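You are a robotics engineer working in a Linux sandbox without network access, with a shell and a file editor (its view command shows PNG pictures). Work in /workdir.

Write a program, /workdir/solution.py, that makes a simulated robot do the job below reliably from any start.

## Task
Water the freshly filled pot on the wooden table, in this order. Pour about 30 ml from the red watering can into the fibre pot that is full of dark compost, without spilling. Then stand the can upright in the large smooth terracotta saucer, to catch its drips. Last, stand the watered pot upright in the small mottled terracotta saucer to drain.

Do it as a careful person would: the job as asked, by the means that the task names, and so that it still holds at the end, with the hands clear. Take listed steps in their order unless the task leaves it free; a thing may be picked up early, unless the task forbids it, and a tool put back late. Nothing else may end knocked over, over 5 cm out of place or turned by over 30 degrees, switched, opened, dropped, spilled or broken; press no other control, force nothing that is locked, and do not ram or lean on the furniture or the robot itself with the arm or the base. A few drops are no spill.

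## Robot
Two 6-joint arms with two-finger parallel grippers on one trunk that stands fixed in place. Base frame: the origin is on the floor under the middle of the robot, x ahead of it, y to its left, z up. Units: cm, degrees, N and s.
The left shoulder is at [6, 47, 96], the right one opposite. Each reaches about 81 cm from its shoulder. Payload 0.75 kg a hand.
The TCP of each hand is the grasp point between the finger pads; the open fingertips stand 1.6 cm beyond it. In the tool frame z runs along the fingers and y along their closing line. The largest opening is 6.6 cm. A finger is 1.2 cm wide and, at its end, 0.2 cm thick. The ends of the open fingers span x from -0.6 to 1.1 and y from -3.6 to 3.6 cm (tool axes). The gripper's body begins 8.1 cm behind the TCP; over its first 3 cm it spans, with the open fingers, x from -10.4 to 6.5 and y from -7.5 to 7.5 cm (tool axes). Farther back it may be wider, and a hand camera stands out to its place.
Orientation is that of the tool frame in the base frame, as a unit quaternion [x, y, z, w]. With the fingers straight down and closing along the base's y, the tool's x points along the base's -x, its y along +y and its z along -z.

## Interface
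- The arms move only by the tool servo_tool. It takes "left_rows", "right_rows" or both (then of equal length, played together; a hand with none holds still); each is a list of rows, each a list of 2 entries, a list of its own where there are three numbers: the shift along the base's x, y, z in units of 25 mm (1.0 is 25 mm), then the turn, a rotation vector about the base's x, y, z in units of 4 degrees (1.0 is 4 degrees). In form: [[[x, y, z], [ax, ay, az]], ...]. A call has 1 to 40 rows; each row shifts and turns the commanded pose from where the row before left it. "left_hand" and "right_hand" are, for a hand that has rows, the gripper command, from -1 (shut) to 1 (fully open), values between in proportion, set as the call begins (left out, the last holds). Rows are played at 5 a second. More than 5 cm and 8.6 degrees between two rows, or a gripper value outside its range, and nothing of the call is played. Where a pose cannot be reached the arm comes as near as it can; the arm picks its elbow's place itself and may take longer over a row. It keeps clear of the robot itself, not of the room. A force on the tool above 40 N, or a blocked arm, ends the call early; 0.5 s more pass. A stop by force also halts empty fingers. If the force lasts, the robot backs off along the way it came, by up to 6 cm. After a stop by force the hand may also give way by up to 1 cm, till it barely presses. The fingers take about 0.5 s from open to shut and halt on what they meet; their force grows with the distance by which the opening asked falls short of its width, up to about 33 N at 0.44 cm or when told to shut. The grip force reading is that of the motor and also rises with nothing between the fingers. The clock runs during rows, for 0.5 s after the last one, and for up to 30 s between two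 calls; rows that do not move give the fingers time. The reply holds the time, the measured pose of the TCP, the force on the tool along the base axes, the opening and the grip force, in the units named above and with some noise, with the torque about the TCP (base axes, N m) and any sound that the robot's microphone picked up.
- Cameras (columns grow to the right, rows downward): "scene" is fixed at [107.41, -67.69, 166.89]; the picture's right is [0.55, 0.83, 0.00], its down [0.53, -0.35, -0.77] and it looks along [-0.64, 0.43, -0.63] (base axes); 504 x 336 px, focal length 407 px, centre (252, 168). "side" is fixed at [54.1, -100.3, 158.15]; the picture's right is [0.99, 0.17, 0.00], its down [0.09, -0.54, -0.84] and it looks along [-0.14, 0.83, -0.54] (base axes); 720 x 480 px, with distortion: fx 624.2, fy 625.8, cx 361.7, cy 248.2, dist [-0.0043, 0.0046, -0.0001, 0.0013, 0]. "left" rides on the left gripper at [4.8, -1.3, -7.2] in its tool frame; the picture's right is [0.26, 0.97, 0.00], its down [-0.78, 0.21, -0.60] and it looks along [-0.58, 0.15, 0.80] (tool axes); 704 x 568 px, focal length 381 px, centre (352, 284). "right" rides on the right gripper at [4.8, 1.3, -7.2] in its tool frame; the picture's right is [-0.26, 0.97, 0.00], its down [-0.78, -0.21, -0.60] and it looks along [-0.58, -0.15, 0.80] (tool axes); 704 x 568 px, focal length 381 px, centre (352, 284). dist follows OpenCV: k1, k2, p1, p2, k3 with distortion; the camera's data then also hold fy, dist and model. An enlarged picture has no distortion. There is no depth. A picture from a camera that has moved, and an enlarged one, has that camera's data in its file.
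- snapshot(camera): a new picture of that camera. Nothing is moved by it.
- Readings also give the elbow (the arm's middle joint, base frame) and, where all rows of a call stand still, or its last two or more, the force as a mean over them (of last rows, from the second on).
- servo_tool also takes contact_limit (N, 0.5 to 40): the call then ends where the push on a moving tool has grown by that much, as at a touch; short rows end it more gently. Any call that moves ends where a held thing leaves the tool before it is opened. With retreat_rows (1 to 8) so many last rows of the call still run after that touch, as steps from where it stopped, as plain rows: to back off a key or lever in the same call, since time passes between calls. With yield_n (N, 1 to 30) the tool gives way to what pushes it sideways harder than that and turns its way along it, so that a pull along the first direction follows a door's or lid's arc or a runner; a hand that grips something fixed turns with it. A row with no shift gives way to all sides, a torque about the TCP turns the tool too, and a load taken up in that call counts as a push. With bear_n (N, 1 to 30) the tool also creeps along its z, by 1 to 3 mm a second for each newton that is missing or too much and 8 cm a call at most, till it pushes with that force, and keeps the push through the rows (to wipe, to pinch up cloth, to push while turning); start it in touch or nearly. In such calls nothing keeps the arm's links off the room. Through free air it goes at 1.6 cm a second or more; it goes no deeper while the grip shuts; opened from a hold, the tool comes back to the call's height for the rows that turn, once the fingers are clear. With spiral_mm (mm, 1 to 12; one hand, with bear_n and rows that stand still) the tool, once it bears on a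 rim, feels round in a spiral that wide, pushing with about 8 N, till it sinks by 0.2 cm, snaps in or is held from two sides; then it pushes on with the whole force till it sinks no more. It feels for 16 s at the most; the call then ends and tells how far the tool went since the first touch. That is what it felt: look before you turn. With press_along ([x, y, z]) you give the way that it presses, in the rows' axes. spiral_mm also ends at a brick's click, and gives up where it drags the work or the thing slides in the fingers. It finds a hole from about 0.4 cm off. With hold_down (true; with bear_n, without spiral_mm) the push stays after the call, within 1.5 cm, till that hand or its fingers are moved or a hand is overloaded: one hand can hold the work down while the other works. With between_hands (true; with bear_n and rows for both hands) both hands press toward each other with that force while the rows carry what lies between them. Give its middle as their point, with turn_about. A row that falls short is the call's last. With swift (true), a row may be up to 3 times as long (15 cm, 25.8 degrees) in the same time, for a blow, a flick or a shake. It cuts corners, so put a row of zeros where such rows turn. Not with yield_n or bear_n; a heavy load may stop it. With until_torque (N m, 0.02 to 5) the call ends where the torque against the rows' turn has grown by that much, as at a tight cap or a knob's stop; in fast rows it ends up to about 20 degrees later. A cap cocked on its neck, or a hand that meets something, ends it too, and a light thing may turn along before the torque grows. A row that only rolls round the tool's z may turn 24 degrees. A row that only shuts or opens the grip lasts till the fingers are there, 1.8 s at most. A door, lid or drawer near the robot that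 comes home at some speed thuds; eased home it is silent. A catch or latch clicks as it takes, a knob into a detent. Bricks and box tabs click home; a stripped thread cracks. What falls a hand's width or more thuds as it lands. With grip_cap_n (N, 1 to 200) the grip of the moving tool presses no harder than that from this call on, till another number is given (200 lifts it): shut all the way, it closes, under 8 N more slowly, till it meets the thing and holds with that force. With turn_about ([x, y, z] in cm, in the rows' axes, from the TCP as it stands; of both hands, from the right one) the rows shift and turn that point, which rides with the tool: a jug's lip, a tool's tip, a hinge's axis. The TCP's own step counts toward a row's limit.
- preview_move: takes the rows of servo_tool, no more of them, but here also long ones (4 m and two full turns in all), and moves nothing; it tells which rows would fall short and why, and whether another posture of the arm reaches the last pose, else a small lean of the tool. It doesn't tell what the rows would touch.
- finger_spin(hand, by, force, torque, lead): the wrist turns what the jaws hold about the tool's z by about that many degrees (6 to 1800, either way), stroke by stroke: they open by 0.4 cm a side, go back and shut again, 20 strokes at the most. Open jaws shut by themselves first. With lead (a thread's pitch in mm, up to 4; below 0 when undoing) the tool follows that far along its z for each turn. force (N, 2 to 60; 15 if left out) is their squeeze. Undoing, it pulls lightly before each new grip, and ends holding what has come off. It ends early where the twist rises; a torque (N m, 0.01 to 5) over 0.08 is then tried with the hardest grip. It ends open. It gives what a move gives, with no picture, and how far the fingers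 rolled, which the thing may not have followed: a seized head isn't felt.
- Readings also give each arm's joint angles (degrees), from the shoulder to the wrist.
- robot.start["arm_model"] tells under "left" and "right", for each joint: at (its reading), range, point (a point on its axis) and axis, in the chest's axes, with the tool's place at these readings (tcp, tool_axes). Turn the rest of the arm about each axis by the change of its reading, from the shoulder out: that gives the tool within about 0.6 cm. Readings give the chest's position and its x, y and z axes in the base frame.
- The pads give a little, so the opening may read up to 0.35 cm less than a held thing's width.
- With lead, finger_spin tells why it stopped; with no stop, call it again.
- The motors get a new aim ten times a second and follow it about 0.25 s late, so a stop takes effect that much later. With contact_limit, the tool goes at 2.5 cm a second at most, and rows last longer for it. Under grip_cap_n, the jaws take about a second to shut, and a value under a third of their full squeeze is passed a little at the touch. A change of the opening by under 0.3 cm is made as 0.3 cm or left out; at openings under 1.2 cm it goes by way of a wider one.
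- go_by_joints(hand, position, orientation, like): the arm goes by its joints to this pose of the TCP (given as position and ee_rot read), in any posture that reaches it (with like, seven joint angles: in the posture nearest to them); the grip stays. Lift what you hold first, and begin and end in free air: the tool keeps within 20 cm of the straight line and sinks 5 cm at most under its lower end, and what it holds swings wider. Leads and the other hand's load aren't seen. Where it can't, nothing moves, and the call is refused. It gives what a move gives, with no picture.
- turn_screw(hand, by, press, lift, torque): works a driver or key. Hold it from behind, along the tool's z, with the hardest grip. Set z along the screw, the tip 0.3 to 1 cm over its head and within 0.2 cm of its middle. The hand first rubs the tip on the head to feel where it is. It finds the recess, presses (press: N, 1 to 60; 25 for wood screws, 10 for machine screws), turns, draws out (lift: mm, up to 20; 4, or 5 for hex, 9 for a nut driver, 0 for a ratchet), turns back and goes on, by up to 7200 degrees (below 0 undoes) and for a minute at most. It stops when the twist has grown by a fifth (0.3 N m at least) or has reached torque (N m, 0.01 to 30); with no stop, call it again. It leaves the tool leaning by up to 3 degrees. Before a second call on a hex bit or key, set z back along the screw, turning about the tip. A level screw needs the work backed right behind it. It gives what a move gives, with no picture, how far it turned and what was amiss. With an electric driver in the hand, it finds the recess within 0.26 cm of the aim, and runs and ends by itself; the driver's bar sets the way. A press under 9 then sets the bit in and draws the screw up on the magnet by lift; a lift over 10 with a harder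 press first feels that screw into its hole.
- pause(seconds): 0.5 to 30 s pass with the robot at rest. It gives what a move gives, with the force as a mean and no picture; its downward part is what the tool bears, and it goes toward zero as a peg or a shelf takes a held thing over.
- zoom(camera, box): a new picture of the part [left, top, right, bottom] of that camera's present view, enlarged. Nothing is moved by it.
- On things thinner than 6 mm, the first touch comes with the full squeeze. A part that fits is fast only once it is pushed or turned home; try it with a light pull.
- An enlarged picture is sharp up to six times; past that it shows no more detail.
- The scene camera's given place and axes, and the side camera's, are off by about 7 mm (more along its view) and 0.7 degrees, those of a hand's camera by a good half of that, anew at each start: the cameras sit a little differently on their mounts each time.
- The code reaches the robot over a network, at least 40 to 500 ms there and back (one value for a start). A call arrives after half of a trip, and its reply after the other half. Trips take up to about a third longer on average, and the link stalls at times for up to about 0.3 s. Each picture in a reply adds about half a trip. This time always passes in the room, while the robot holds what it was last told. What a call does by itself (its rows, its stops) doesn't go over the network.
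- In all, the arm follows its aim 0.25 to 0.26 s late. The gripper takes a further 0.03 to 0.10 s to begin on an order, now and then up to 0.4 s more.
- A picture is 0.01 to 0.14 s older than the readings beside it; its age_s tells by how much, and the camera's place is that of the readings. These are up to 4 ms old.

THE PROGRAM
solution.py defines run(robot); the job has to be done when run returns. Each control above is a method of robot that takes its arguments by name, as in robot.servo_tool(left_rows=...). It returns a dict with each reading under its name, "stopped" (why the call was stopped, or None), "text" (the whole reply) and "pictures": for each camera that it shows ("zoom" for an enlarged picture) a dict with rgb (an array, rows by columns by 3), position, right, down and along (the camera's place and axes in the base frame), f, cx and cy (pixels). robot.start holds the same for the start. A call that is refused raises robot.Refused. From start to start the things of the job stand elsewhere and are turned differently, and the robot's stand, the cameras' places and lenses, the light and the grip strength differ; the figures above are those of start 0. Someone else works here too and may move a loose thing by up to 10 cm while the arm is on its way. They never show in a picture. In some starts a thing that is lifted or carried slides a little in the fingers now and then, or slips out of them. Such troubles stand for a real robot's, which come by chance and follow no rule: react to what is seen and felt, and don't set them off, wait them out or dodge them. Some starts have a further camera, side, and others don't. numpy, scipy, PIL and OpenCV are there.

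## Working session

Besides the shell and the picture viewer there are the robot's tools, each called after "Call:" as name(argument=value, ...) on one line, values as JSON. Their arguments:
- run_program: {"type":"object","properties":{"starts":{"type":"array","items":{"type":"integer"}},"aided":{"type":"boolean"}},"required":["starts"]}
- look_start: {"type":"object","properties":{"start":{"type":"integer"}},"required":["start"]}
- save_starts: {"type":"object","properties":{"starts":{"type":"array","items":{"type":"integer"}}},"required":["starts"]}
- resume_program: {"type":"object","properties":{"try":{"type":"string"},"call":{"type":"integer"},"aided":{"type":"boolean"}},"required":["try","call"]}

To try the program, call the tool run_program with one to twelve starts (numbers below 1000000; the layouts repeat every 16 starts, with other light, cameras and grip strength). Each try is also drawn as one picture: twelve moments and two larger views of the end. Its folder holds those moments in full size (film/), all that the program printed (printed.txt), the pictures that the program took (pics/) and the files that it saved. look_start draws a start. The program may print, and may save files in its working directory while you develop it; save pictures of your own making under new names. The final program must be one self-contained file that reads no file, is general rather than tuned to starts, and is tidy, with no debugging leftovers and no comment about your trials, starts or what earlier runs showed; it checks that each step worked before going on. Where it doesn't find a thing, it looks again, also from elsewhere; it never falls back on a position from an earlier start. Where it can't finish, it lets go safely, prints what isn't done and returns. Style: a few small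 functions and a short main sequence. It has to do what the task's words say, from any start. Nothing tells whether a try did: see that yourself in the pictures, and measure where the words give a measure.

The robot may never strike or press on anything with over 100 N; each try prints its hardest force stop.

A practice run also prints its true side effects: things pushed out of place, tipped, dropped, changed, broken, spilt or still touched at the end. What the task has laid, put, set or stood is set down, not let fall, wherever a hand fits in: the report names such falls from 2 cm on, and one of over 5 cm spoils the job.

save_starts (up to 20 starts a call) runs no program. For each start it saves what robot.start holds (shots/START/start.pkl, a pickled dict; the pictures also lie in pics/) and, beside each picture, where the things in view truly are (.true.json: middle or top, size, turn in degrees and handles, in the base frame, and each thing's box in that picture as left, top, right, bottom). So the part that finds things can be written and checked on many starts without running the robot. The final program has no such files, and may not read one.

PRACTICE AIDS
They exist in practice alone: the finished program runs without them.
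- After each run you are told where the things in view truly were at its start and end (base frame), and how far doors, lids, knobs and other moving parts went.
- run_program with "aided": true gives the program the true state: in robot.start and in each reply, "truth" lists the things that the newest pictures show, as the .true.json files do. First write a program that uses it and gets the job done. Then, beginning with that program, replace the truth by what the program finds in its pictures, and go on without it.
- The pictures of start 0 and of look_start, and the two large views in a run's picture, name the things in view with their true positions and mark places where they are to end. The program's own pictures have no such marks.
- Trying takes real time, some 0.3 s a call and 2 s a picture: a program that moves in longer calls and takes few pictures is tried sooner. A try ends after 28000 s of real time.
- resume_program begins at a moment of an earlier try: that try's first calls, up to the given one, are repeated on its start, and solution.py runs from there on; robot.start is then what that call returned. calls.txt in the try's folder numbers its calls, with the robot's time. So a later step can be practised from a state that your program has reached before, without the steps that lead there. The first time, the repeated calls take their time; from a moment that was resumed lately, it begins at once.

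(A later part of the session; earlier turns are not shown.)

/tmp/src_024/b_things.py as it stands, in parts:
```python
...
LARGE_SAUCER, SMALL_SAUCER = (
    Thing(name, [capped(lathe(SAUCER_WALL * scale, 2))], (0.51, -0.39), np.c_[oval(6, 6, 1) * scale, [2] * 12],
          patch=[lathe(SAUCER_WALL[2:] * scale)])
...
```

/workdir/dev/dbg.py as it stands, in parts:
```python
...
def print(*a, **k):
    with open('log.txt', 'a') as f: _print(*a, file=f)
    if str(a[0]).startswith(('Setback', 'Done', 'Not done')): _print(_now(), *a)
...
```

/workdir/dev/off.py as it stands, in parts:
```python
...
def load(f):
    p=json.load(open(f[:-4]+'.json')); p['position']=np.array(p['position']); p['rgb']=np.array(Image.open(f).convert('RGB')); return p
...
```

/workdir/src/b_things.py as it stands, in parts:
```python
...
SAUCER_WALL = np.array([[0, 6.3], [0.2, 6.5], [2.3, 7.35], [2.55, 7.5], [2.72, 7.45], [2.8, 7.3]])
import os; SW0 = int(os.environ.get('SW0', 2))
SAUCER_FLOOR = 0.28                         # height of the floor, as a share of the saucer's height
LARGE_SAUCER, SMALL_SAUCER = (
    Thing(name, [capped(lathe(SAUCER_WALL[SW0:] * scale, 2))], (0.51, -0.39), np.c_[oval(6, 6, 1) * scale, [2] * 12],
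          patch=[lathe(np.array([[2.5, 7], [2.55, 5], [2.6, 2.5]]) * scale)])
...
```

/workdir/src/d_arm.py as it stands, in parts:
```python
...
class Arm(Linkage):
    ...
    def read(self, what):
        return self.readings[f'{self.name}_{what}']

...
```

```bash
cd /workdir && cat src/f_job.py
```

```text
# ---------------------------------------------------------------- finding things

class Job:
    """The two arms, where the things stand, and how far the work has come."""

    def __init__(self, robot):
        readings = dict(robot.start)
        self.robot, self.places, self.poured, self.setbacks = robot, {}, 0.0, 0
        self.left, self.right = Arm(robot, 'left', readings), Arm(robot, 'right', readings)
        self.fixed = {camera: View(picture) for camera, picture in robot.start['pictures'].items()
                      if camera not in ('left', 'right')}

    def other(self, arm):
        return self.left if arm is self.right else self.right


def locate(view, thing, guess, reach=11):
    """The thing's pose in the view, near the guess."""
    slack = (2, 2, 2, 6, 6, 6)
    T, score = max((fit(view, thing, T, slack) for T in (guess, slide_onto(view, thing, guess, reach, 3)[0])),
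                   key=lambda result: result[1])
    T, score = fit(view, thing, T, slack)
    if score < thing.sure:
        raise Setback(f'the {thing.name} does not show where it should')
    return T


def enlarged(job, camera, view, thing, T):
    """A view of that camera that the thing about fills."""
    middle, size = carry(T, thing.middle), np.array(view.shape[::-1])
    half = size / size[1] * min(view.f * (0.6 * thing.size[0] + 3) / view.depth(middle), size[1] / 2)
    centre = np.clip(view.project(middle), half, size - half)
    box = np.clip(np.r_[centre - half, centre + half], 0, np.r_[size, size])
    return View(job.robot.zoom(camera=camera, box=box.tolist())['pictures']['zoom'])


def outlooks(job):
    """Views of the table: from the fixed cameras, then from a free hand at several places."""
    for camera in job.fixed:
        yield camera, View(job.robot.snapshot(camera=camera)['pictures'][camera]), (3, 3, 0.3, 0.7, 0.7, 20)
    for arm, y in ((job.left, 10), (job.right, -20), (job.left, -15), (job.right, 5), (job.left, 30)):
        if arm.hold is None:
            spot = shift(WORK_AREA[:, 0].mean() - 5, y, TABLE)
            with contextlib.suppress(Setback):
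                watch(job, arm, carry(spot, oval(20, 20, 0)), spot, (-0.3, 0, 1), 0.2)
                yield arm.name, arm.look(), (3, 3, 2, 5, 5, 20)
            travel(job, arm, arm.parked)


def find(job, thing):
    """Looks for the thing till it is found, and notes where it stands."""
    for camera, view, slack in outlooks(job):
        found = [fit(enlarged(job, camera, view, thing, T), thing, T, slack) for T in guesses(view, thing)]
        T, score = max(found, key=lambda result: result[1], default=(None, 0))
        if score > thing.sure:
            job.places[thing] = shift(*T[:2, 3], thing.rest) @ turn(z=heading(T) if thing is CAN else 0)
            return job.places[thing]
    raise Setback(f'the {thing.name} was not found')


# ---------------------------------------------------------------- handling things

def travel(job, arm, goal):
    if abs(goal - arm.aim).max() > 1:
        for q in plan_travel(job, arm, goal):
            arm.jump(q)


def watch(job, arm, points, frame, direction, spread, sweep=()):
    """Brings the free arm's camera to a view of the points, clear of the other arm's coming postures."""
    other = job.other(arm)
    keep_off = np.vstack([other.bulk(q) for q in [other.aim, *sweep[::2]]])
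    for q in plan_view(job, arm, points, frame, direction, spread, keep_off):
        with contextlib.suppress(Setback):
            return travel(job, arm, q)
    raise Setback(f'the {arm.name} camera has no view of the work')


def load_pose(arm):
    if not arm.holds():
        raise Setback(f'the {arm.grip.thing.name} is not in the hand')
    return arm.pose() @ arm.hold


def close_in(arm, place, grasp):
    """Takes the open hand to the grasp, with a look at each halt; gives the thing's pose by the arm's readings."""
    thing = arm.grip.thing
    seen = locate(arm.look(), thing, place)
    for back, _ in APPROACH[1:] + APPROACH[-1:]:
        if distance(seen, place) > 7:
            break
        if back < 0:
            arm.fingers(arm.grip.opening)
        goal = seen @ grasp @ shift(z=-back)
        arm.move(goal)
        seen = locate(arm.look(), thing, seen)
        off = distance(goal, seen @ grasp @ shift(z=-back))
        if off > 1.5 + 0.3 * back:
            break
        if back < 0 and off < 0.6:
            return seen
    raise Setback(f'the {thing.name} has moved')


def pick(job, arm, grip):
    """Takes the thing and lifts it."""
    thing = grip.thing
    place = find(job, thing)
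    travel(job, job.other(arm), job.other(arm).parked)
    grasp, q = plan_grasp(job, arm, grip)
    travel(job, arm, q)
    arm.grip = grip
    seen = close_in(arm, place, grasp)
    arm.fingers(-1, grip_cap_n=grip.force)
    arm.hold, arm.origin = inv(arm.pose()) @ seen, seen
    arm.bias = inv(shift(*seen[:2, 3], thing.rest) @ turn(z=heading(seen))) @ seen
    arm.play(arm.line(arm.aim, [shift(z=0.2) @ load_pose(arm)], arm.hold) * 4, weight_share=1)
    arm.move(shift(z=grip.lift) @ seen, arm.hold)
    load_pose(arm)


def let_go(arm):
    """Opens the hand and draws it back from the thing."""
    arm.hold = None
    arm.fingers(arm.grip.opening, grip_cap_n=200)
    arm.grip = None
    arm.play(arm.line(arm.aim, drawn_back(arm.tool(arm.aim)), step=1.2))
    arm.fingers(1)


def set_down(arm, seat):
    """Lowers the load onto the seat, lets that take its weight, and lets go."""
    arm.play(arm.line(arm.aim, [shift(z=-0.25) @ seat], arm.hold, step=0.25))
    arm.play([arm.aim] * 6, weight_share=0)
    let_go(arm)


class Sighting:
    """Repeated looks from one place at an arm's load and at the thing that it is brought to."""

    def __init__(self, job, watcher, arm, target):
        self.watcher, self.arm, self.target = watcher, arm, target
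        self.offset, self.place, self.seen = np.eye(4), job.places[target], None
        self.look()

    def look(self):
        self.view = self.watcher.look()
        believed = load_pose(self.arm)
        self.load = believed if self.watcher is self.arm else locate(self.view, self.arm.grip.thing, self.offset @ believed)
        self.offset = self.load @ inv(believed)
        guess = shift(*(self.load - believed)[:3, 3]) @ self.place if self.seen is None else self.seen
        self.seen = locate(self.view, self.target, guess)

    def aim(self, up=None):
        """The target's frame, turned as the load is, where the arm has to take it to be."""
        axes = axes_from(self.seen[:3, 2] if up is None else up, self.load[:3, 1])
        return inv(self.offset) @ pose(axes, self.seen[:3, 3])


def bring(job, arm, goal):
    """Moves the load a short way to the goal, provided that the other arm is not in the way."""
    if distance(goal, load_pose(arm)) > 11 or clearance(job, arm, arm.line(arm.aim, [goal], arm.hold), [POT]) < 1:
        raise Setback(f'the {arm.grip.thing.name} cannot be brought to its place')
    arm.move(goal, arm.hold, step=0.8)


# ---------------------------------------------------------------- the steps

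def vertical(job, sighting):
    """The vertical as the watching camera has it, carried over from the fixed cameras by way of the can."""
    believed, ups = load_pose(job.right), []
    for camera, view in job.fixed.items():
        with contextlib.suppress(Setback):
            ups.append(locate(enlarged(job, camera, view, CAN, believed), CAN, believed)[2, :3])
    return sighting.load[:3, :3] @ unit(np.mean(ups or [(believed @ inv(job.right.bias))[2, :3]], axis=0))


def line_up(job, sighting, tilt, up=None):
    """Brings the can to rest at this tilt with its lip over the pot."""
    for _ in range(6):
        goal, can = sighting.aim(up) @ pouring(tilt), load_pose(job.right)
        off = distance(goal @ shift(*CAN_LIP), can @ shift(*CAN_LIP))
        if off < 0.6 and np.linalg.norm(step_between(goal, can)[1]) < 2:
            return
        bring(job, job.right, shift(z=0.8 if off > 2 else 0) @ goal)
        sighting.look()
    raise Setback('the spout does not come to rest over the pot')


def steady_volume(sighting, up):
    """The ml in the can, from looks that agree."""
    volumes = []
    while len(volumes) < 2 or len(volumes) < 5 and abs(volumes[-1] - volumes[-2]) > 1.2:
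        sighting.look()
        volumes.append(water_volume(sighting.view, sighting.load, up))
    return np.median(volumes)


def burst(arm, pot, rest, tilt, seconds):
    """Tilts the can from rest, holds it there and tilts it back, all in one call."""
    tilts = [*np.linspace(rest, tilt, 7), *[tilt] * round(seconds * 5), *np.linspace(tilt, rest, 6)[1:]]
    path = [arm.line(arm.aim, [pot @ pouring(angle)], arm.hold)[-1] for angle in tilts]
    arm.play(path + path[-1:] * 3)


def dose(job, sighting):
    """Pours in bursts, reading the waterline after each, till the pot has had its share."""
    up, head, rate = vertical(job, sighting), 1.0, 6.0
    rest = tilt_for(water_volume(sighting.view, sighting.load, up), 0) - 6
    line_up(job, sighting, rest, up)
    volume = steady_volume(sighting, up)
    while job.poured < DOSE - DOSE_SLACK:
        if head > 2.5:
            raise Setback('the water does not flow')
        line_up(job, sighting, rest, up)
        seconds = np.clip(min(DOSE - job.poured, 13) / rate - 0.4, 0, 3)
        before, expected = job.poured, rate * (seconds + 0.4)
        job.poured += expected
        burst(job.right, sighting.aim(up), rest, tilt_for(volume, head), seconds)
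        left = steady_volume(sighting, up)
        flowed, volume = volume - left, left
        job.poured = before + flowed
        if flowed < 0.3 * expected:
            head += 0.3
        elif flowed > 4:
            rate = flowed / (seconds + 0.4)


def water_pot(job):
    arm, watcher = job.right, job.left
    if job.poured > DOSE - DOSE_SLACK:
        return
    find(job, POT)
    if arm.hold is None:
        pick(job, arm, CAN_GRIP)
        find(job, POT)
    _, pot, path = plan_pour(job, arm, arm.aim, arm.hold)
    arm.play(path)
    arm.move(pot @ shift(z=2) @ pouring(POUR_TILTS[0]) @ arm.bias, arm.hold)
    resting = pot @ pouring(POUR_TILTS[1])
    points = np.vstack([carry(resting, [*oval(3.7, 2.6, CAN_MOUTH, 8), CAN_LIP, [9, 0, 5.6], [0, 4, 1], [0, -4, 1]]),
                        carry(pot, oval(3, 3, POT_TOP, 4))])
    sweep = arm.line(arm.aim, [pot @ pouring(tilt) @ arm.bias for tilt in POUR_TILTS], arm.hold)
    watch(job, watcher, points, resting @ shift(z=CAN_MOUTH), (0.08, 0.53, 1), (0.1, 0.03, 0), sweep)
    sighting = Sighting(job, watcher, arm, POT)
    line_up(job, sighting, POUR_TILTS[0])
    with contextlib.suppress(Setback):
        watcher.move(sighting.offset @ sighting.aim() @ inv(pot) @ watcher.tool(watcher.aim))
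    sighting.look()
    dose(job, sighting)
    withdraw(job)


def floor(saucer):
    return shift(z=SAUCER_FLOOR * saucer.size[2])


def carry_to(job, arm, grip, saucer, short):
    """Carries the thing to the saucer; gives its pose when stood there, and the arm's postures yet to come."""
    if arm.hold is None:
        pick(job, arm, grip)
    seat, path, sweep = plan_seat(job, arm, (find(job, saucer) @ floor(saucer))[:3, 3], short)
    arm.play(path)
    return seat, sweep


def stand(job, sighting):
    """Sets the load down in the sighted saucer and sees that it stands there."""
    thing, saucer = sighting.arm.grip.thing, sighting.target
    seat = sighting.aim() @ floor(saucer)
    set_down(sighting.arm, seat)
    job.places[thing] = job.places[saucer] @ floor(saucer) @ turn(z=heading(seat))
    view = sighting.watcher.look()
    stands = inv(locate(view, saucer, sighting.seen) @ floor(saucer)) @ locate(view, thing, sighting.offset @ seat)
    if lean(stands) > 8 or np.linalg.norm(stands[:3, 3]) > 2:
        raise Setback(f'the {thing.name} does not stand well in the {saucer.name}')
    withdraw(job)


def stand_can(job):
    """The can fits its saucer closely, so the other hand watches it all the way down."""
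    arm, watcher, saucer = job.right, job.left, LARGE_SAUCER
    seat, sweep = carry_to(job, arm, CAN_GRIP, saucer, 0)
    facing = pose(axes_from(UP, np.cross(UP, watcher.shoulder - seat[:3, 3])), carry(seat, [0, 0, 4]))
    points = np.vstack([carry(seat, CAN.balls[:, :3]), carry(job.places[saucer], saucer.balls[:, :3])])
    watch(job, watcher, points, facing, (1, 0, 0.9), (0.1, 0.4, 0.2), sweep)
    sighting, height = Sighting(job, watcher, arm, saucer), 3.5
    for _ in range(7):
        seat = sighting.aim() @ floor(saucer)
        off = np.linalg.norm((inv(seat) @ load_pose(arm))[:2, 3])
        if height == 1 and off < 0.35:
            return stand(job, sighting)
        height = 1 if off < 0.7 else 3.5
        bring(job, arm, seat @ shift(z=height))
        sighting.look()
    raise Setback(f'the {CAN.name} does not come to rest over the {saucer.name}')


def stand_pot(job):
    """The fingers hide the pot from the other hand, so its own hand sights the saucer past it."""
    arm, saucer = job.left, SMALL_SAUCER
    carry_to(job, arm, POT_GRIP, saucer, 6 + (0, -1.5, 1.5)[job.setbacks % 3])
    sighting = Sighting(job, arm, arm, saucer)
    bring(job, arm, hovering(arm, sighting.aim() @ floor(saucer), 6.5))
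    sighting.look()
    bring(job, arm, sighting.aim() @ floor(saucer) @ shift(z=2.5))
    stand(job, sighting)


def withdraw(job):
    """Brings a load upright and clear of the table, and the free hands out of the way."""
    job.left.call(job.robot.pause, seconds=0.5)
    for arm in (job.left, job.right):
        if arm.holds():
            T = arm.tool(arm.aim) @ arm.hold
            level = shift(*T[:2, 3], arm.grip.thing.rest + arm.grip.lift) @ turn(z=heading(T)) @ arm.bias
            arm.move(level, arm.hold)
        elif arm.grip:
            let_go(arm)
    for arm in (job.left, job.right):
        if arm.hold is None:
            travel(job, arm, arm.parked)


def put_back(job, arm):
    """Stands the load where it was taken from."""
    centre = job.places[POT if arm.grip.thing is CAN else CAN][:3, 3]
    over = shift(z=arm.grip.lift) @ arm.origin
    arm.play(arm.line(arm.aim, arc(load_pose(arm), over, centre), arm.hold))
    set_down(arm, arm.origin)
    withdraw(job)


def attempt(job, step):
    """Tries the step a few times; tells why it failed, or None."""
    for _ in range(5):
        try:
            return step(job)
        except Setback as setback:
            trouble = setback
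            job.setbacks += 1
            print(f'Setback: {trouble}.')
            with contextlib.suppress(Setback):
                withdraw(job)
    return trouble


def run(robot):
    job = Job(robot)
    steps = [('watering the pot', water_pot),
             ('standing the can in the large saucer', stand_can),
             ('standing the pot in the small saucer', stand_pot)]
    for number, (_, step) in enumerate(steps):
        trouble = attempt(job, step)
        if trouble:
            for arm in (job.left, job.right):
                if arm.holds():
                    attempt(job, functools.partial(put_back, arm=arm))
            print(f'Not done, as {trouble}: ' + ', '.join(name for name, _ in steps[number:]) + '.')
            return
    print(f'Done: {job.poured:.0f} ml poured, and the can and the pot stand in their saucers.')
```

```bash
cd /workdir && cat dev/dbg.py && cat dev/off.py && cat dev/t23.py && cat dev/t9.py && cat dev/fake.py; ls runs | tail -20; nproc
```

```text
# ---- development logging
import pickle, time, traceback
np.set_printoptions(suppress=True, linewidth=200, precision=2)
_N = [0]; _J = []
_print = print
def print(*a, **k):
    with open('log.txt', 'a') as f: _print(*a, file=f)
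    if str(a[0]).startswith(('Setback', 'Done', 'Not done')): _print(_now(), *a)
def _show(T): return f"{T[:3,3].round(2)} ypr {Rotation.from_matrix(T[:3,:3]).as_euler('ZYX',degrees=True).round(1)}"
def _now(): return '%6.1f' % _J[-1].left.readings['time'] if _J else ''
def _wrap(name, after, owner=None):
    f = getattr(owner, name) if owner else globals()[name]
    def g(*a, **k):
        try: r = f(*a, **k)
        except Setback as e:
            if name not in ('line',): print(_now(), name, 'FAILS', e)
            raise
        t = after(r, *a, **k)
        if t: print(_now(), name, t)
        return r
    setattr(owner, name, g) if owner else globals().__setitem__(name, g)
_wrap('__init__', lambda r, job, robot: _J.append(job), Job)
_last = {}
_fit = fit
def fit(view, thing, guess, slack):
    T, sc = _fit(view, thing, guess, slack); _last.update(T=T, sc=sc); _last.setdefault('all', []).append(round(float(sc), 2)); return T, sc
_V = View.__init__
def _vinit(self, picture):
    _V(self, picture); self.n = _N[0]; _N[0] += 1
    self.raw = picture
View.__init__ = _vinit
_locate = locate
_LOG = []
def locate(view, thing, guess, *a, **k):
    _last['all'] = []
    try: return _locate(view, thing, guess, *a, **k)
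    finally:
        T = _last['T']; print(_now(), f'  see#{view.n} {thing.name[:7]}', _show(T), _last['all'], 'off %.1f d %.0f' % (distance(T, guess), view.depth(T[:3, 3])))
        _LOG.append((view.n, thing.name, guess, T, view.eye)); pickle.dump(_LOG, open('log.pkl', 'wb'))
        if not hasattr(view, 'im'):
            view.im = np.array(view.raw['rgb'])[..., ::-1].copy()
            cv2.imwrite(f'v{view.n:03d}_raw.png', view.im); pickle.dump({k: v for k, v in view.raw.items() if k != 'rgb'}, open(f'v{view.n:03d}.pkl', 'wb'))
        try:
            for where, layer in contours(view, thing, T):
                X, o = where(T); u, n = on_picture(view, X, o); d, ok = edge_offsets(layer, u, n, 3)
                for p, good in zip(u, ok & (abs(d) < 1.5)): cv2.circle(view.im, tuple(int(c) for c in np.clip(p - .5, -99, 999).round()), 1, (255, 255, 0) if good else (255, 0, 255), -1)
        except Exception: pass
        cv2.imwrite(f'v{view.n:03d}.jpg', view.im)
_find = find
def find(job, thing):
    _last['all'] = []; r = _find(job, thing); print(_now(), 'find', thing.name, r[:2, 3], '%.0f' % heading(r), _last['all']); return r
_wrap('plan_grasp', lambda r, job, arm, grip: f'{_show(r[0])} q {r[1].round()}')
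_wrap('plan_seat', lambda r, *a: f'{_show(r[0])} q {r[1][-1].round()}')
_wrap('watch', lambda r, job, arm, pts, frame, *a: f'{arm.aim.round()} eye {carry(inv(frame), (arm.pose() @ arm.camera)[:3, 3]).round()}')
_wrap('pick', lambda r, job, arm, grip: f"width {arm.read('grip_width')} force {arm.read('grasp_force')} tool in thing {_show(inv(arm.hold))} bias {_show(arm.bias)} mount {arm.mount_error} {arm.mount_score:.2f}")
_wrap('vertical', lambda r, job, s: f'{r.round(3)} by pot {s.seen[:3,2].round(3)} by arm {(s.load[:3,:3] @ (load_pose(s.arm) @ inv(s.arm.bias))[2,:3]).round(3)}')
def _wv(r, view, can, up):
    e = carry(inv(can), view.eye) - [0, 0, 11.1]; X = waterline(view, can); h = X @ (up @ can[:3, :3]); k = abs(h - np.median(h)) < .25
    return f'V {r:.1f} tilt {lean(can, up):.1f} lat {np.degrees(np.arctan2(e[1], e[2])):.0f} fwd {np.degrees(np.arctan2(e[0], e[2])):.0f} n {k.sum()}/{len(X)} x {X[k,0].min():.1f}..{X[k,0].max():.1f} slope {np.degrees(np.polyfit(X[k,0], h[k], 1)[0]):.1f}'
_wrap('water_volume', _wv)
_wrap('steady_volume', lambda r, s, up: f'{r:.1f} lip {carry(inv(s.aim(up)) @ load_pose(s.arm), CAN_LIP)}')
_wrap('burst', lambda r, arm, pot, rest, tilt, sec: f'rest {rest:.1f} tilt {tilt:.1f} s {sec:.2f} poured~ {_J[-1].poured:.1f}')
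_wrap('bring', lambda r, job, arm, goal: f'err {np.concatenate(step_between(goal, load_pose(arm)))} width {arm.read("grip_width")}')
_wrap('set_down', lambda r, arm, seat: _show(seat))
_wrap('aim', lambda r, s, *a: None if s.target is POT else 'load in target ' + _show(inv(r) @ load_pose(s.arm)), Sighting)
_play = Arm.play
def _plog(self, path, *a, **k):
    try: _play(self, path, *a, **k)
    finally:
        with open('arm.txt', 'a') as f: _print(_now(), self.name[0], len(path), 'q', self.aim.round(1), 'e', self.aim - self.joints(), 'way', self.way.astype(int), 'trim', self.trim, 'xyz', (self.pose() - self.tool(self.aim))[:3, 3], 'fk', (self.pose() - self.tool(self.joints()))[:3, 3], 'w', self.read('grip_width'), 'F', self.read('force'), k, file=f)
Arm.play = _plog
ONLY = '@ONLY@'
if ONLY == 'pot':
    def water_pot(job): find(job, CAN); find(job, POT)
    def stand_can(job): pass
_run = run
def run(robot):
    t = time.process_time()
    try: _run(robot)
    except Exception: traceback.print_exc(file=__import__('sys').stdout)
    print(_now(), 'cpu %.0f' % (time.process_time() - t), 'views', _N[0])
import sys,json,glob,pickle,time
from PIL import Image
exec(''.join(open(f).read() for f in sorted(glob.glob('/workdir/src/*.py'))))
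np.set_printoptions(suppress=True,linewidth=200,precision=2)
def load(f):
    p=json.load(open(f[:-4]+'.json')); p['position']=np.array(p['position']); p['rgb']=np.array(Image.open(f).convert('RGB')); return p
def truth_poses(tr):
    out={}
    for t in tr:
        c=np.array(t['centre']); n=t['name']
        if 'watering' in n: out[CAN]=shift(*c-[0,0,8.3])@turn(z=t['yaw']+180)@shift(-4.35)
        if 'filled' in n: out[POT]=shift(*c-[0,0,2.97])
        if 'saucer' in n: out[LARGE_SAUCER if t['size'][0]>13 else SMALL_SAUCER]=shift(c[0],c[1],85)
    return out
def start_truth(i):
    out={}
    for cam in ('scene','side'):
        tr=json.load(open(f'/workdir/shots/{i%16}/pics/000_{cam}.true.json')); out.update(truth_poses(tr if isinstance(tr,list) else tr['things']))
    return out
def show(T): return f"{T[:3,3].round(2)} ypr {Rotation.from_matrix(T[:3,:3]).as_euler('ZYX',degrees=True).round(1)}"
def draw(im,view,thing,T,col=(0,255,255)):
    for where,layer in contours(view,thing,T):
        X,o=where(T); u,n=on_picture(view,X,o); d,ok=edge_offsets(layer,u,n,3)
        for a,k in zip(u,ok&(abs(d)<1.5)): cv2.circle(im,tuple((a-.5).round().astype(int)),1,col if k else (255,0,255),-1)
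    return im
def saved(run,n):
    p=pickle.load(open(f'/workdir/runs/{run}/v{n:03d}.pkl','rb')); p['rgb']=np.array(Image.open(f'/workdir/runs/{run}/v{n:03d}_raw.png').convert('RGB')); v=View(p)
    L=[e for e in pickle.load(open(f'/workdir/runs/{run}/log.pkl','rb')) if e[0]==n]; v.eye=L[0][4]; v.raw=p['rgb']
    by={t.name:t for t in (CAN,POT,LARGE_SAUCER,SMALL_SAUCER)}
    return v,{by[e[1]]:(e[2],e[3]) for e in L}
CAMS=pickle.load(open('/workdir/dev/cam.pkl','rb'))
BY={t.name:t for t in (CAN,POT,LARGE_SAUCER,SMALL_SAUCER)}
def saved2(run,n):
    v,d=saved(run,n); p=pickle.load(open(f'/workdir/runs/{run}/v{n:03d}.pkl','rb'))
    import os
    if os.path.exists(f'/workdir/runs/{run}/v{n:03d}_hid.png'):
        v.hidden=cv2.imread(f'/workdir/runs/{run}/v{n:03d}_hid.png',0)>0
    elif abs(v.f-381)<25 and v.shape==(568,704):
        best=None
        for side in CAMS:
            tool=pose(v.axes.T,np.array(p['position']))@inv(CAMS[side])
            for w in (6.6,3.8,5.0):
                if (w==5.0)!=(list(d)==[SMALL_SAUCER]): continue
                g=[(FINGER+[0,w/2,0])*[1,s,1] for s in (1,-1)]; m=v.cover(g,tool)>0; band=(cv2.dilate(np.uint8(m),np.ones((25,25)))>0); inn=m&~(cv2.erode(np.uint8(m),np.ones((25,25)))>0)
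                sc=v.light[band&~m].mean()-v.light[inn].mean()
                if w==5.0: m=v.cover(g+[carry(inv(shift(-.2,0,3.6)@turn(y=132)),POT.grids[0])],tool)>0
                if best is None or sc>best[0]: best=(sc,m)
        v.hidden=best[1]
    return v,d
def views(pattern):
    import os
    for r in sorted(glob.glob('/workdir/runs/'+pattern)):
        run=os.path.basename(r)
        for n in sorted({e[0] for e in pickle.load(open(r+'/log.pkl','rb'))}): yield run,n,[e[1] for e in pickle.load(open(r+'/log.pkl','rb')) if e[0]==n]
exec(open('/workdir/dev/off.py').read())
names=sys.argv[2].split(','); res=[]
for run,n,th in views(sys.argv[1]):
    if not any(k in t for t in th for k in names): continue
    v,d=saved2(run,n)
    for thing,(g,T0) in d.items():
        if not any(k in thing.name for k in names): continue
        S,s0=slide_onto(v,thing,g,11,3); sl=(2,2,2,6,6,6)
        r=[fit(v,thing,T,sl) for T in (g,S)]; T,sc=fit(v,thing,max(r,key=lambda x:x[1])[0],sl)
        res.append((run,n,thing.name,T,sc,r[1][1],distance(S,T),s0,T0,len(th)))
pickle.dump(res,open(sys.argv[3],'wb'))
exec(open('dev/off.py').read())
for i in range(20):
  tr=start_truth(i)
  for cam in ('scene','side'):
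    v=View(load(f'shots/{i}/pics/000_{cam}.png')); s=f'{i} {cam:5}'; t0=time.time()
    for th in (CAN,POT,LARGE_SAUCER,SMALL_SAUCER):
        g=guesses(v,th); r=[fit(v,th,T,(3,3,.3,.7,.7,20)) for T in g]
        s+=' | '+' '.join('%.1f(%.2f)'%(distance(T,tr[th]),sc) for T,sc in r)
        if th is CAN and r: s+=' a%.0f'%((heading(max(r,key=lambda x:x[1])[0])-heading(tr[th])+180)%360-180)
    print(s,'%.1fs'%(time.time()-t0))
exec(open('dev/off.py').read())
import traceback
class Robot:
    class Refused(Exception): pass
    servo_tool='servo'; go_by_joints='joints'; pause='pause'
W={}; LOG=[]; rng=np.random.default_rng(0)
def call(self,control,**a):
    T=self.tool(self.aim); r=self.readings; n=self.name
    r[n+'_position']=T[:3,3]; r[n+'_ee_rot']=Rotation.from_matrix(T[:3,:3]).as_quat(); r[n+'_joint angles']=np.insert(self.aim*self.sign,2,0)
    if n+'_hand' in a: r[n+'_grip_width']=3.3*(a[n+'_hand']+1) if a[n+'_hand']>-1 else np.mean(self.grip.widths)
    if self.hold is not None: W[self.grip.thing]=T@self.hold
    W['calls']+=1; W['jumps']+=control=='joints'
Arm.call=call; Arm.look=lambda self: None
def locate(view,thing,guess,reach=7): return W[thing]
def find(job,thing):
    T=W[thing]; job.places[thing]=shift(*T[:2,3]+W['err'],thing.rest)@turn(z=heading(T) if thing is CAN else 0); return job.places[thing]
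def water_volume(*a): return W['V']
def vertical(*a): return UP
_burst=burst
def burst(*a): _burst(*a); W['V']-=5*(a[-1]+.35)
def wrap(name,fmt):
    f=globals()[name]
    def g(*a,**k):
        t=time.time(); r=f(*a,**k)
        if DEPTH[0]==0 and VERB: print('   ',name,'%.1fs'%(time.time()-t),fmt(a,r))
        return r
    globals()[name]=g
DEPTH=[0]; VERB=len(sys.argv)>2
_pg=plan_grasp
def plan_grasp(*a):
    DEPTH[0]+=1
    try: return _pg(*a)
    finally: DEPTH[0]-=1
wrap('plan_grasp',lambda a,r:f"tool az {np.degrees(np.arctan2(r[0][1,2],r[0][0,2])):.0f} flip {r[0][0,0]>0} q {r[1].round()}")
wrap('plan_pour',lambda a,r:f"cost {r[0]:.2f} az {heading(r[1]):.0f} q {r[2][-1].round()} n {len(r[2])}")
wrap('plan_seat',lambda a,r:f"az {heading(r[0]):.0f} q {r[1][-1].round()} n {len(r[1])}")
def vf(a,r):
    if not r: return 'none'
    job,arm,pts,frame=a[:4]; e=carry(inv(frame),(arm.tool(r[0])@arm.camera)[:3,3])
    return f"{len(r)} q {r[0].round()} eye {e.round()} d {np.linalg.norm(e):.0f} gap {gap(arm.balls(r[0]),a[6]):.1f}"
wrap('plan_view',vf)
if __name__=='__main__':
  for i in eval(sys.argv[1]):
    r=Robot(); r.start=pickle.load(open(f'shots/{i%16}/start.pkl','rb'))
    W.clear(); W.update(start_truth(i)); W.update(calls=0,jumps=0,V=rng.uniform(150,400),err=rng.normal(0,1,2))
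    if i>=16:
        th=[CAN,POT,LARGE_SAUCER,SMALL_SAUCER][rng.integers(4)]; a=rng.uniform(0,6.28); d=rng.uniform(4,10); W[th]=shift(d*np.cos(a),d*np.sin(a))@W[th]; print(th.name,d*np.cos(a),d*np.sin(a))
    t=time.time(); print(i,end=' ' if not VERB else '\n')
    try: run(r)
    except Exception: traceback.print_exc()
    print('      calls',W['calls'],'jumps',W['jumps'],'%.0fs'%(time.time()-t))
021_start0
021_start10
021_start3
021_start6
022_start3
022_start6
023_start3
023_start6
024_start100
024_start101
024_start102
024_start103
024_start104
024_start105
024_start106
024_start107
024_start108
024_start109
024_start110
024_start111
2
```

```bash
cd /workdir && python3 - <<'E'
s=open('src/b_things.py').read()
s=s.replace("import os; SW0 = int(os.environ.get('SW0', 2))\n","").replace("SAUCER_WALL[SW0:] * scale","SAUCER_WALL * scale")
open('src/b_things.py','w').write(s)
E
cat > dev/t24.py <<'E'
import pickle,sys,numpy as np
res=pickle.load(open(sys.argv[1],'rb'))
import collections
by=collections.defaultdict(list)
for run,n,name,T,sc,scS,dS,s0,T0,k in res:
    by[name].append(sc)
    d=np.linalg.norm(T[:3,3]-T0[:3,3])
    if sc<0.6 or d>0.5 or dS>2: print(run,n,name,'sc %.2f fromslide %.2f dS %.1f s0 %.2f dOld %.1f'%(sc,scS,dS,s0,d),k)
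for k,v in by.items(): print(k,len(v),np.percentile(v,[0,2,10,50]).round(2))
E
(time python3 dev/t23.py '024*' water /tmp/o1.pkl) 2>&1 | grep real & (time python3 dev/t23.py '024*' filled /tmp/o2.pkl) 2>&1 | grep real; wait; python3 dev/t24.py /tmp/o1.pkl; python3 dev/t24.py /tmp/o2.pkl
```

```text
real	1m6.123s
real	1m15.325s
024_start100 22 watering can sc 0.97 fromslide 0.96 dS 3.6 s0 0.34 dOld 0.0 1
024_start101 22 watering can sc 0.95 fromslide 0.94 dS 3.9 s0 0.39 dOld 0.0 1
024_start101 23 watering can sc 0.97 fromslide 0.96 dS 2.6 s0 0.31 dOld 0.0 1
024_start102 20 watering can sc 0.99 fromslide 0.79 dS 4.3 s0 0.47 dOld 0.1 2
024_start102 23 watering can sc 0.98 fromslide 0.92 dS 3.1 s0 0.72 dOld 0.0 1
024_start103 14 watering can sc 0.98 fromslide 0.96 dS 2.2 s0 0.33 dOld 0.0 1
024_start104 23 watering can sc 0.92 fromslide 0.92 dS 2.8 s0 0.58 dOld 0.0 1
024_start105 12 watering can sc 0.79 fromslide 0.79 dS 1.1 s0 0.29 dOld 3.6 1
024_start105 21 watering can sc 0.81 fromslide 0.79 dS 1.8 s0 0.29 dOld 1.8 1
024_start105 30 watering can sc 0.81 fromslide 0.81 dS 1.0 s0 0.29 dOld 2.3 1
024_start105 39 watering can sc 0.77 fromslide 0.81 dS 1.1 s0 0.28 dOld 1.7 1
024_start105 48 watering can sc 0.80 fromslide 0.77 dS 1.1 s0 0.32 dOld 2.3 1
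024_start106 22 watering can sc 0.98 fromslide 0.98 dS 2.7 s0 0.31 dOld 0.0 1
024_start106 39 watering can sc 0.98 fromslide 0.98 dS 3.7 s0 0.72 dOld 0.0 2
024_start108 23 watering can sc 0.89 fromslide 0.84 dS 4.2 s0 0.53 dOld 0.4 1
024_start109 20 watering can sc 0.96 fromslide 0.73 dS 4.9 s0 0.40 dOld 0.0 2
024_start110 22 watering can sc 0.97 fromslide 0.98 dS 2.3 s0 0.45 dOld 0.0 1
024_start110 41 watering can sc 0.98 fromslide 0.98 dS 2.2 s0 0.76 dOld 0.0 2
024_start111 16 watering can sc 0.95 fromslide 0.97 dS 2.3 s0 0.61 dOld 0.0 2
024_start111 21 watering can sc 0.93 fromslide 0.93 dS 2.4 s0 0.72 dOld 0.0 1
watering can 315 [0.77 0.82 0.88 0.96]
024_start100 19 filled pot sc 0.73 fromslide 0.75 dS 5.9 s0 1.00 dOld 0.0 2
024_start100 20 filled pot sc 0.74 fromslide 0.74 dS 2.7 s0 0.91 dOld 0.0 2
024_start100 26 filled pot sc 0.67 fromslide 0.61 dS 3.5 s0 0.93 dOld 0.0 2
024_start100 28 filled pot sc 0.69 fromslide 0.65 dS 3.9 s0 0.92 dOld 0.0 2
024_start100 48 filled pot sc 0.70 fromslide 0.62 dS 3.7 s0 0.97 dOld 0.0 1
024_start100 49 filled pot sc 0.68 fromslide 0.37 dS 3.8 s0 0.92 dOld 0.0 1
024_start100 57 filled pot sc 0.70 fromslide 0.58 dS 4.2 s0 0.97 dOld 0.0 2
024_start101 18 filled pot sc 0.63 fromslide 0.65 dS 2.9 s0 0.91 dOld 0.2 2
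024_start101 19 filled pot sc 0.77 fromslide 0.80 dS 2.6 s0 0.93 dOld 0.1 2
024_start101 21 filled pot sc 0.67 fromslide 0.72 dS 3.2 s0 0.91 dOld 0.0 2
024_start101 25 filled pot sc 0.73 fromslide 0.74 dS 4.1 s0 0.92 dOld 0.0 2
024_start101 26 filled pot sc 0.69 fromslide 0.71 dS 2.4 s0 0.88 dOld 0.0 2
024_start101 28 filled pot sc 0.67 fromslide 0.70 dS 4.2 s0 0.92 dOld 0.2 2
024_start101 30 filled pot sc 0.70 fromslide 0.68 dS 4.3 s0 0.98 dOld 0.1 2
024_start101 32 filled pot sc 0.68 fromslide 0.67 dS 4.2 s0 0.93 dOld 0.0 2
024_start101 33 filled pot sc 0.70 fromslide 0.71 dS 2.5 s0 0.89 dOld 0.0 2
024_start101 34 filled pot sc 0.71 fromslide 0.72 dS 3.4 s0 0.91 dOld 0.0 2
024_start101 35 filled pot sc 0.67 fromslide 0.68 dS 2.5 s0 0.91 dOld 0.0 2
024_start101 36 filled pot sc 0.68 fromslide 0.70 dS 2.4 s0 0.92 dOld 0.0 2
024_start101 38 filled pot sc 0.72 fromslide 0.71 dS 2.3 s0 0.93 dOld 0.0 2
024_start101 43 filled pot sc 0.77 fromslide 0.81 dS 3.1 s0 0.94 dOld 0.0 2
024_start101 61 filled pot sc 0.75 fromslide 0.74 dS 2.1 s0 0.95 dOld 0.0 1
024_start101 62 filled pot sc 0.62 fromslide 0.40 dS 3.3 s0 0.98 dOld 0.0 1
024_start101 63 filled pot sc 0.72 fromslide 0.45 dS 2.8 s0 0.98 dOld 0.0 1
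024_start101 69 filled pot sc 0.82 fromslide 0.74 dS 3.5 s0 0.97 dOld 0.0 2
024_start102 20 filled pot sc 0.57 fromslide 0.67 dS 0.6 s0 0.91 dOld 0.1 2
024_start102 48 filled pot sc 0.64 fromslide 0.33 dS 3.4 s0 0.97 dOld 0.1 1
024_start102 49 filled pot sc 0.69 fromslide 0.36 dS 4.0 s0 0.97 dOld 0.0 1
024_start102 50 filled pot sc 0.70 fromslide 0.41 dS 3.1 s0 0.96 dOld 0.0 1
024_start102 56 filled pot sc 0.74 fromslide 0.45 dS 4.1 s0 0.97 dOld 0.0 2
024_start103 18 filled pot sc 0.79 fromslide 0.79 dS 3.9 s0 0.96 dOld 0.0 2
024_start103 49 filled pot sc 0.74 fromslide 0.63 dS 2.1 s0 0.97 dOld 0.0 1
024_start103 50 filled pot sc 0.72 fromslide 0.45 dS 3.2 s0 0.98 dOld 0.0 1
024_start103 57 filled pot sc 0.75 fromslide 0.72 dS 3.5 s0 0.97 dOld 0.0 2
024_start104 19 filled pot sc 0.74 fromslide 0.75 dS 4.4 s0 0.97 dOld 0.1 2
024_start104 21 filled pot sc 0.77 fromslide 0.78 dS 4.7 s0 0.98 dOld 0.0 2
024_start104 24 filled pot sc 0.73 fromslide 0.74 dS 2.1 s0 0.94 dOld 0.1 2
024_start104 77 filled pot sc 0.64 fromslide 0.64 dS 2.1 s0 0.97 dOld 0.0 1
024_start104 78 filled pot sc 0.72 fromslide 0.40 dS 2.7 s0 0.98 dOld 0.0 1
024_start106 26 filled pot sc 0.77 fromslide 0.75 dS 2.6 s0 0.87 dOld 0.0 2
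024_start106 35 filled pot sc 0.78 fromslide 0.79 dS 3.2 s0 0.95 dOld 0.1 2
024_start106 48 filled pot sc 0.78 fromslide 0.41 dS 3.7 s0 0.98 dOld 0.0 1
024_start106 49 filled pot sc 0.76 fromslide 0.35 dS 7.1 s0 0.97 dOld 0.0 1
024_start106 50 filled pot sc 0.60 fromslide 0.22 dS 5.6 s0 0.83 dOld 0.0 1
024_start106 55 filled pot sc 0.77 fromslide 0.73 dS 2.1 s0 0.97 dOld 0.0 2
024_start108 20 filled pot sc 0.72 fromslide 0.73 dS 4.9 s0 0.98 dOld 0.0 2
024_start108 52 filled pot sc 0.71 fromslide 0.62 dS 4.3 s0 0.97 dOld 0.0 1
024_start108 53 filled pot sc 0.73 fromslide 0.43 dS 2.7 s0 0.98 dOld 0.0 1
024_start108 54 filled pot sc 0.70 fromslide 0.48 dS 2.0 s0 0.97 dOld 0.0 1
024_start108 63 filled pot sc 0.73 fromslide 0.71 dS 3.5 s0 0.98 dOld 0.0 2
024_start109 21 filled pot sc 0.79 fromslide 0.78 dS 4.0 s0 0.93 dOld 0.0 2
024_start109 52 filled pot sc 0.37 fromslide 0.42 dS 3.7 s0 0.97 dOld 1.3 1
024_start109 53 filled pot sc 0.69 fromslide 0.62 dS 2.4 s0 0.96 dOld 0.0 1
024_start109 54 filled pot sc 0.70 fromslide 0.30 dS 2.9 s0 0.97 dOld 0.0 1
024_start109 55 filled pot sc 0.62 fromslide 0.38 dS 11.2 s0 0.82 dOld 0.0 1
024_start109 60 filled pot sc 0.71 fromslide 0.45 dS 3.6 s0 0.94 dOld 0.0 2
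024_start110 19 filled pot sc 0.84 fromslide 0.82 dS 4.4 s0 0.97 dOld 0.0 2
024_start110 48 filled pot sc 0.66 fromslide 0.66 dS 2.9 s0 0.94 dOld 0.0 1
024_start110 49 filled pot sc 0.81 fromslide 0.36 dS 3.7 s0 0.97 dOld 0.0 1
024_start110 51 filled pot sc 0.68 fromslide 0.25 dS 14.2 s0 0.89 dOld 0.0 1
024_start111 16 filled pot sc 0.72 fromslide 0.72 dS 2.2 s0 0.92 dOld 0.0 2
024_start111 25 filled pot sc 0.68 fromslide 0.67 dS 2.3 s0 0.93 dOld 0.0 2
024_start111 29 filled pot sc 0.55 fromslide 0.57 dS 2.2 s0 0.93 dOld 0.0 2
024_start111 38 filled pot sc 0.69 fromslide 0.67 dS 3.1 s0 0.88 dOld 0.1 2
024_start111 51 filled pot sc 0.78 fromslide 0.68 dS 2.5 s0 0.91 dOld 0.0 1
024_start111 52 filled pot sc 0.79 fromslide 0.44 dS 3.3 s0 0.98 dOld 0.0 1
024_start111 53 filled pot sc 0.75 fromslide 0.44 dS 2.3 s0 0.97 dOld 0.0 1
024_start111 54 filled pot sc 0.59 fromslide 0.54 dS 1.2 s0 0.89 dOld 0.0 1
024_start111 63 filled pot sc 0.82 fromslide 0.19 dS 5.0 s0 0.94 dOld 0.0 2
filled pot 234 [0.37 0.6  0.65 0.73]
```

```bash
cd /workdir && python3 dev/t9.py
```

```text
0 scene | 1.1(0.98) 1.5(0.31) 3.2(0.29) a-1 | 1.7(0.82) 10.6(0.26) 47.6(0.00) | 1.2(0.79) 55.8(0.27) | 2.0(1.00) 54.9(0.33) 0.5s
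0 side  | 0.9(0.52) 0.9(0.93) 0.9(0.98) a-0 | 1.6(0.80) 7.8(0.30) 50.5(0.08) | 0.8(0.78) 57.2(0.30) | 2.4(0.77) 57.1(0.30) 0.7s
1 scene | 1.8(0.91) 1.8(0.91) 8.6(0.15) a-0 | 1.3(0.64) 6.5(0.40) 24.6(0.00) | 1.8(0.98) 50.7(0.40) | 1.0(0.97) 53.3(0.32) 0.5s
1 side  | 1.5(0.94) 1.5(0.94) 2.3(0.39) a-0 | 1.6(0.71) 23.8(0.10) 32.5(0.45) | 1.3(0.92) 52.5(0.35) | 1.8(1.00) 52.8(0.47) 0.8s
2 scene | 1.1(0.96) 1.6(0.26) 1.1(0.96) a-0 | 1.4(0.86) 53.8(0.00) 34.8(0.34) | 1.4(0.85) 43.4(0.44) | 1.5(0.89) 42.8(0.36) 0.5s
2 side  | 0.7(1.00) 0.7(1.00) 1.1(0.38) a0 | 0.7(0.85) 8.7(0.22) 17.3(0.10) | 0.7(0.81) 41.4(0.00) | 0.3(0.80) 44.5(0.30) 0.7s
3 scene | 0.9(0.97) 0.9(0.94) 1.2(0.55) a0 | 1.3(0.72) 45.4(0.12) 9.8(0.38) | 1.1(0.82) 48.8(0.34) | 1.4(0.91) 52.1(0.35) 0.5s
3 side  | 0.5(0.94) 0.6(0.53) 0.5(0.48) a-0 | 0.3(0.64) 6.6(0.31) 21.9(0.11) | 0.6(0.97) | 0.5(1.00) 54.8(0.27) 0.6s
4 scene | 1.3(0.99) 1.3(0.99) 0.3(0.57) a-1 | 1.2(0.58) 31.7(0.34) 36.7(0.35) | 1.4(0.91) 46.1(0.38) | 1.3(1.00) 50.6(0.38) 0.5s
4 side  | 1.2(0.96) 0.3(0.34) 1.3(0.26) a-0 | 1.0(0.73) 8.8(0.48) 49.5(0.07) | 0.5(0.96) 50.9(0.25) | 0.8(0.86) 50.2(0.29) 0.7s
5 scene | 0.9(0.95) 0.5(0.49) 1.0(0.33) a-1 | 1.0(0.71) 7.9(0.17) 8.4(0.30) | 1.5(0.96) 39.1(0.28) | 0.8(1.00) 37.7(0.39) 0.5s
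5 side  | 0.5(0.98) 1.3(0.43) 1.7(0.48) a-0 | 0.6(0.90) 8.3(0.30) 28.9(0.00) | 0.8(0.80) 39.5(0.31) | 0.3(0.83) 41.1(0.32) 0.7s
6 scene | 1.4(0.90) 1.3(0.48) 1.2(0.53) a-1 | 1.2(0.71) 6.5(0.21) | 0.8(0.89) 54.5(0.43) | 1.5(1.00) 53.8(0.51) 0.5s
6 side  | 0.4(0.96) 1.1(0.36) 0.7(0.38) a-0 | 0.8(0.74) 28.9(0.00) 55.0(0.00) | 0.3(0.99) 57.3(0.32) | 0.7(1.00) 55.5(0.49) 0.8s
7 scene | 1.1(0.92) 1.1(0.47) 1.1(0.40) a-1 | 1.4(0.78) 53.3(0.23) 28.2(0.00) | 1.2(0.99) 54.6(0.35) | 51.9(0.49) 1.8(1.00) 0.6s
7 side  | 0.6(0.97) 0.8(0.51) 0.6(0.82) a-0 | 1.2(0.75) 10.8(0.25) 41.2(0.13) | 0.6(0.81) 50.0(0.24) | 1.5(0.91) 52.3(0.33) 0.7s
8 scene | 0.9(0.99) 0.9(0.53) 2.7(0.37) a-1 | 1.4(0.82) 32.5(0.26) 11.4(0.21) | 1.1(0.89) 36.5(0.34) | 1.8(0.80) 41.7(0.38) 0.5s
8 side  | 0.9(0.96) 0.9(0.96) 0.9(0.96) a-0 | 1.3(0.92) 10.5(0.33) 15.7(0.08) | 0.6(0.91) 0.6(0.91) 37.6(0.23) | 1.0(0.86) 38.0(0.62) 38.0(0.62) 0.8s
9 scene | 2.2(0.99) 2.8(0.53) 5.6(0.30) a1 | 2.0(0.89) 7.1(0.40) 37.5(0.11) | 2.6(0.78) 55.6(0.38) | 2.4(0.98) 53.4(0.35) 0.5s
9 side  | 1.1(0.99) 2.3(0.33) 1.1(0.99) a0 | 0.7(0.90) 5.9(0.27) 25.8(0.00) | 1.2(0.98) 53.2(0.30) | 0.6(0.94) 57.3(0.28) 0.6s
10 scene | 0.4(0.95) 0.5(0.48) 0.7(0.45) a-0 | 0.5(0.57) 53.5(0.00) 20.6(0.17) | 0.7(0.95) 44.4(0.34) | 0.5(1.00) 47.0(0.54) 0.4s
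10 side  | 1.1(0.80) 1.0(0.99) 1.3(0.42) a0 | 1.9(0.82) 41.6(0.10) 11.2(0.34) | 1.1(0.88) 42.5(0.29) | 1.9(0.83) 47.0(0.33) 0.7s
11 scene | 0.9(1.00) 1.0(0.36) 1.6(0.27) a1 | 1.1(0.90) 11.0(0.33) 39.5(0.10) | 1.3(0.93) 46.0(0.28) | 1.1(0.92) 52.9(0.60) 0.5s
11 side  | 1.7(0.96) 1.6(0.70) 2.0(0.72) a-1 | 1.2(0.85) 6.6(0.22) 19.0(0.12) | 1.6(0.83) 46.0(0.23) | 1.1(0.94) 52.2(0.32) 0.7s
12 scene | 0.4(0.97) 0.3(0.95) 8.3(0.20) a-0 | 0.5(0.71) 6.3(0.44) | 0.6(1.00) 45.7(0.33) | 0.4(0.85) 47.2(0.28) 0.4s
12 side  | 0.6(0.99) 1.1(0.41) 1.9(0.42) a-0 | 0.5(0.78) 9.8(0.28) 35.4(0.00) | 0.6(0.86) 45.7(0.30) | 0.3(0.82) 47.5(0.33) 0.6s
13 scene | 0.2(0.97) 0.2(0.97) 1.0(0.38) a-0 | 0.4(0.79) 7.7(0.42) | 0.3(0.98) 48.5(0.32) | 0.1(0.94) 48.8(0.47) 0.4s
13 side  | 1.0(0.94) 1.0(0.94) 0.9(0.43) a-0 | 7.0(0.29) 42.3(0.18) 0.8(0.70) | 0.9(0.92) 49.8(0.00) | 0.9(0.92) 46.0(0.35) 0.7s
14 scene | 1.6(0.95) 1.6(0.68) 1.6(0.75) a-1 | 2.5(0.86) 10.1(0.36) 43.2(0.00) | 1.7(0.98) 48.5(0.34) | 2.8(0.98) 51.7(0.22) 0.4s
14 side  | 0.7(0.97) 0.6(0.36) 1.1(0.25) a-1 | 1.2(0.75) 7.5(0.32) 32.1(0.00) | 0.4(0.83) | 51.5(0.25) 1.3(0.81) 0.6s
15 scene | 0.7(0.95) 0.7(0.95) 1.5(0.25) a-1 | 1.2(0.73) 8.9(0.25) 30.0(0.00) | 0.9(0.96) 55.6(0.44) | 1.3(1.00) 55.4(0.29) 0.4s
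15 side  | 0.4(0.92) 0.4(0.42) 0.3(0.99) a-0 | 0.4(0.87) 7.8(0.29) 35.4(0.17) | 0.1(0.94) 53.5(0.41) | 0.2(0.93) 55.6(0.34) 0.7s
16 scene | 1.0(0.62) 1.0(0.88) 1.0(0.88) a-1 | 1.5(0.59) 35.4(0.57) 7.7(0.43) | 1.5(1.00) 56.4(0.24) | 1.3(1.00) 54.8(0.52) 0.5s
16 side  | 2.0(0.97) 2.1(0.24) 5.2(0.33) a0 | 2.1(0.80) 8.3(0.26) 40.5(0.24) | 2.2(0.91) 57.3(0.26) | 2.2(1.00) 57.8(0.42) 0.8s
17 scene | 0.5(0.94) 1.5(0.38) 1.7(0.34) a-0 | 0.2(0.65) 7.1(0.33) 22.0(0.17) | 0.6(1.00) 51.9(0.31) | 0.1(1.00) 49.8(0.36) 0.5s
17 side  | 1.7(0.86) 1.7(0.74) 2.0(0.84) a-0 | 2.2(0.85) 6.9(0.30) 40.2(0.00) | 1.9(0.69) 55.5(0.34) | 2.8(0.95) 47.1(0.26) 0.7s
18 scene | 1.7(0.99) 1.7(0.50) 1.1(0.36) a-1 | 2.0(0.88) 9.1(0.24) 8.5(0.19) | 2.4(0.82) 45.0(0.35) | 1.8(0.94) 41.6(0.36) 0.5s
18 side  | 1.3(0.94) 1.3(0.93) 1.6(0.24) a1 | 1.5(0.74) 51.0(0.10) 9.3(0.35) | 1.6(0.87) 43.0(0.19) | 1.1(0.98) 43.1(0.26) 0.6s
19 scene | 1.3(0.99) 1.4(0.48) 1.4(0.44) a-1 | 2.7(0.79) 36.7(0.35) 10.3(0.39) | 1.2(0.90) 49.4(0.41) | 3.3(0.94) 51.2(0.33) 0.5s
19 side  | 1.0(0.97) 1.5(0.49) 1.2(0.38) a-0 | 0.6(0.69) 36.3(0.38) 5.8(0.23) | 1.2(0.89) 50.1(0.20) | 0.7(1.00) 52.1(0.32) 0.8s
```

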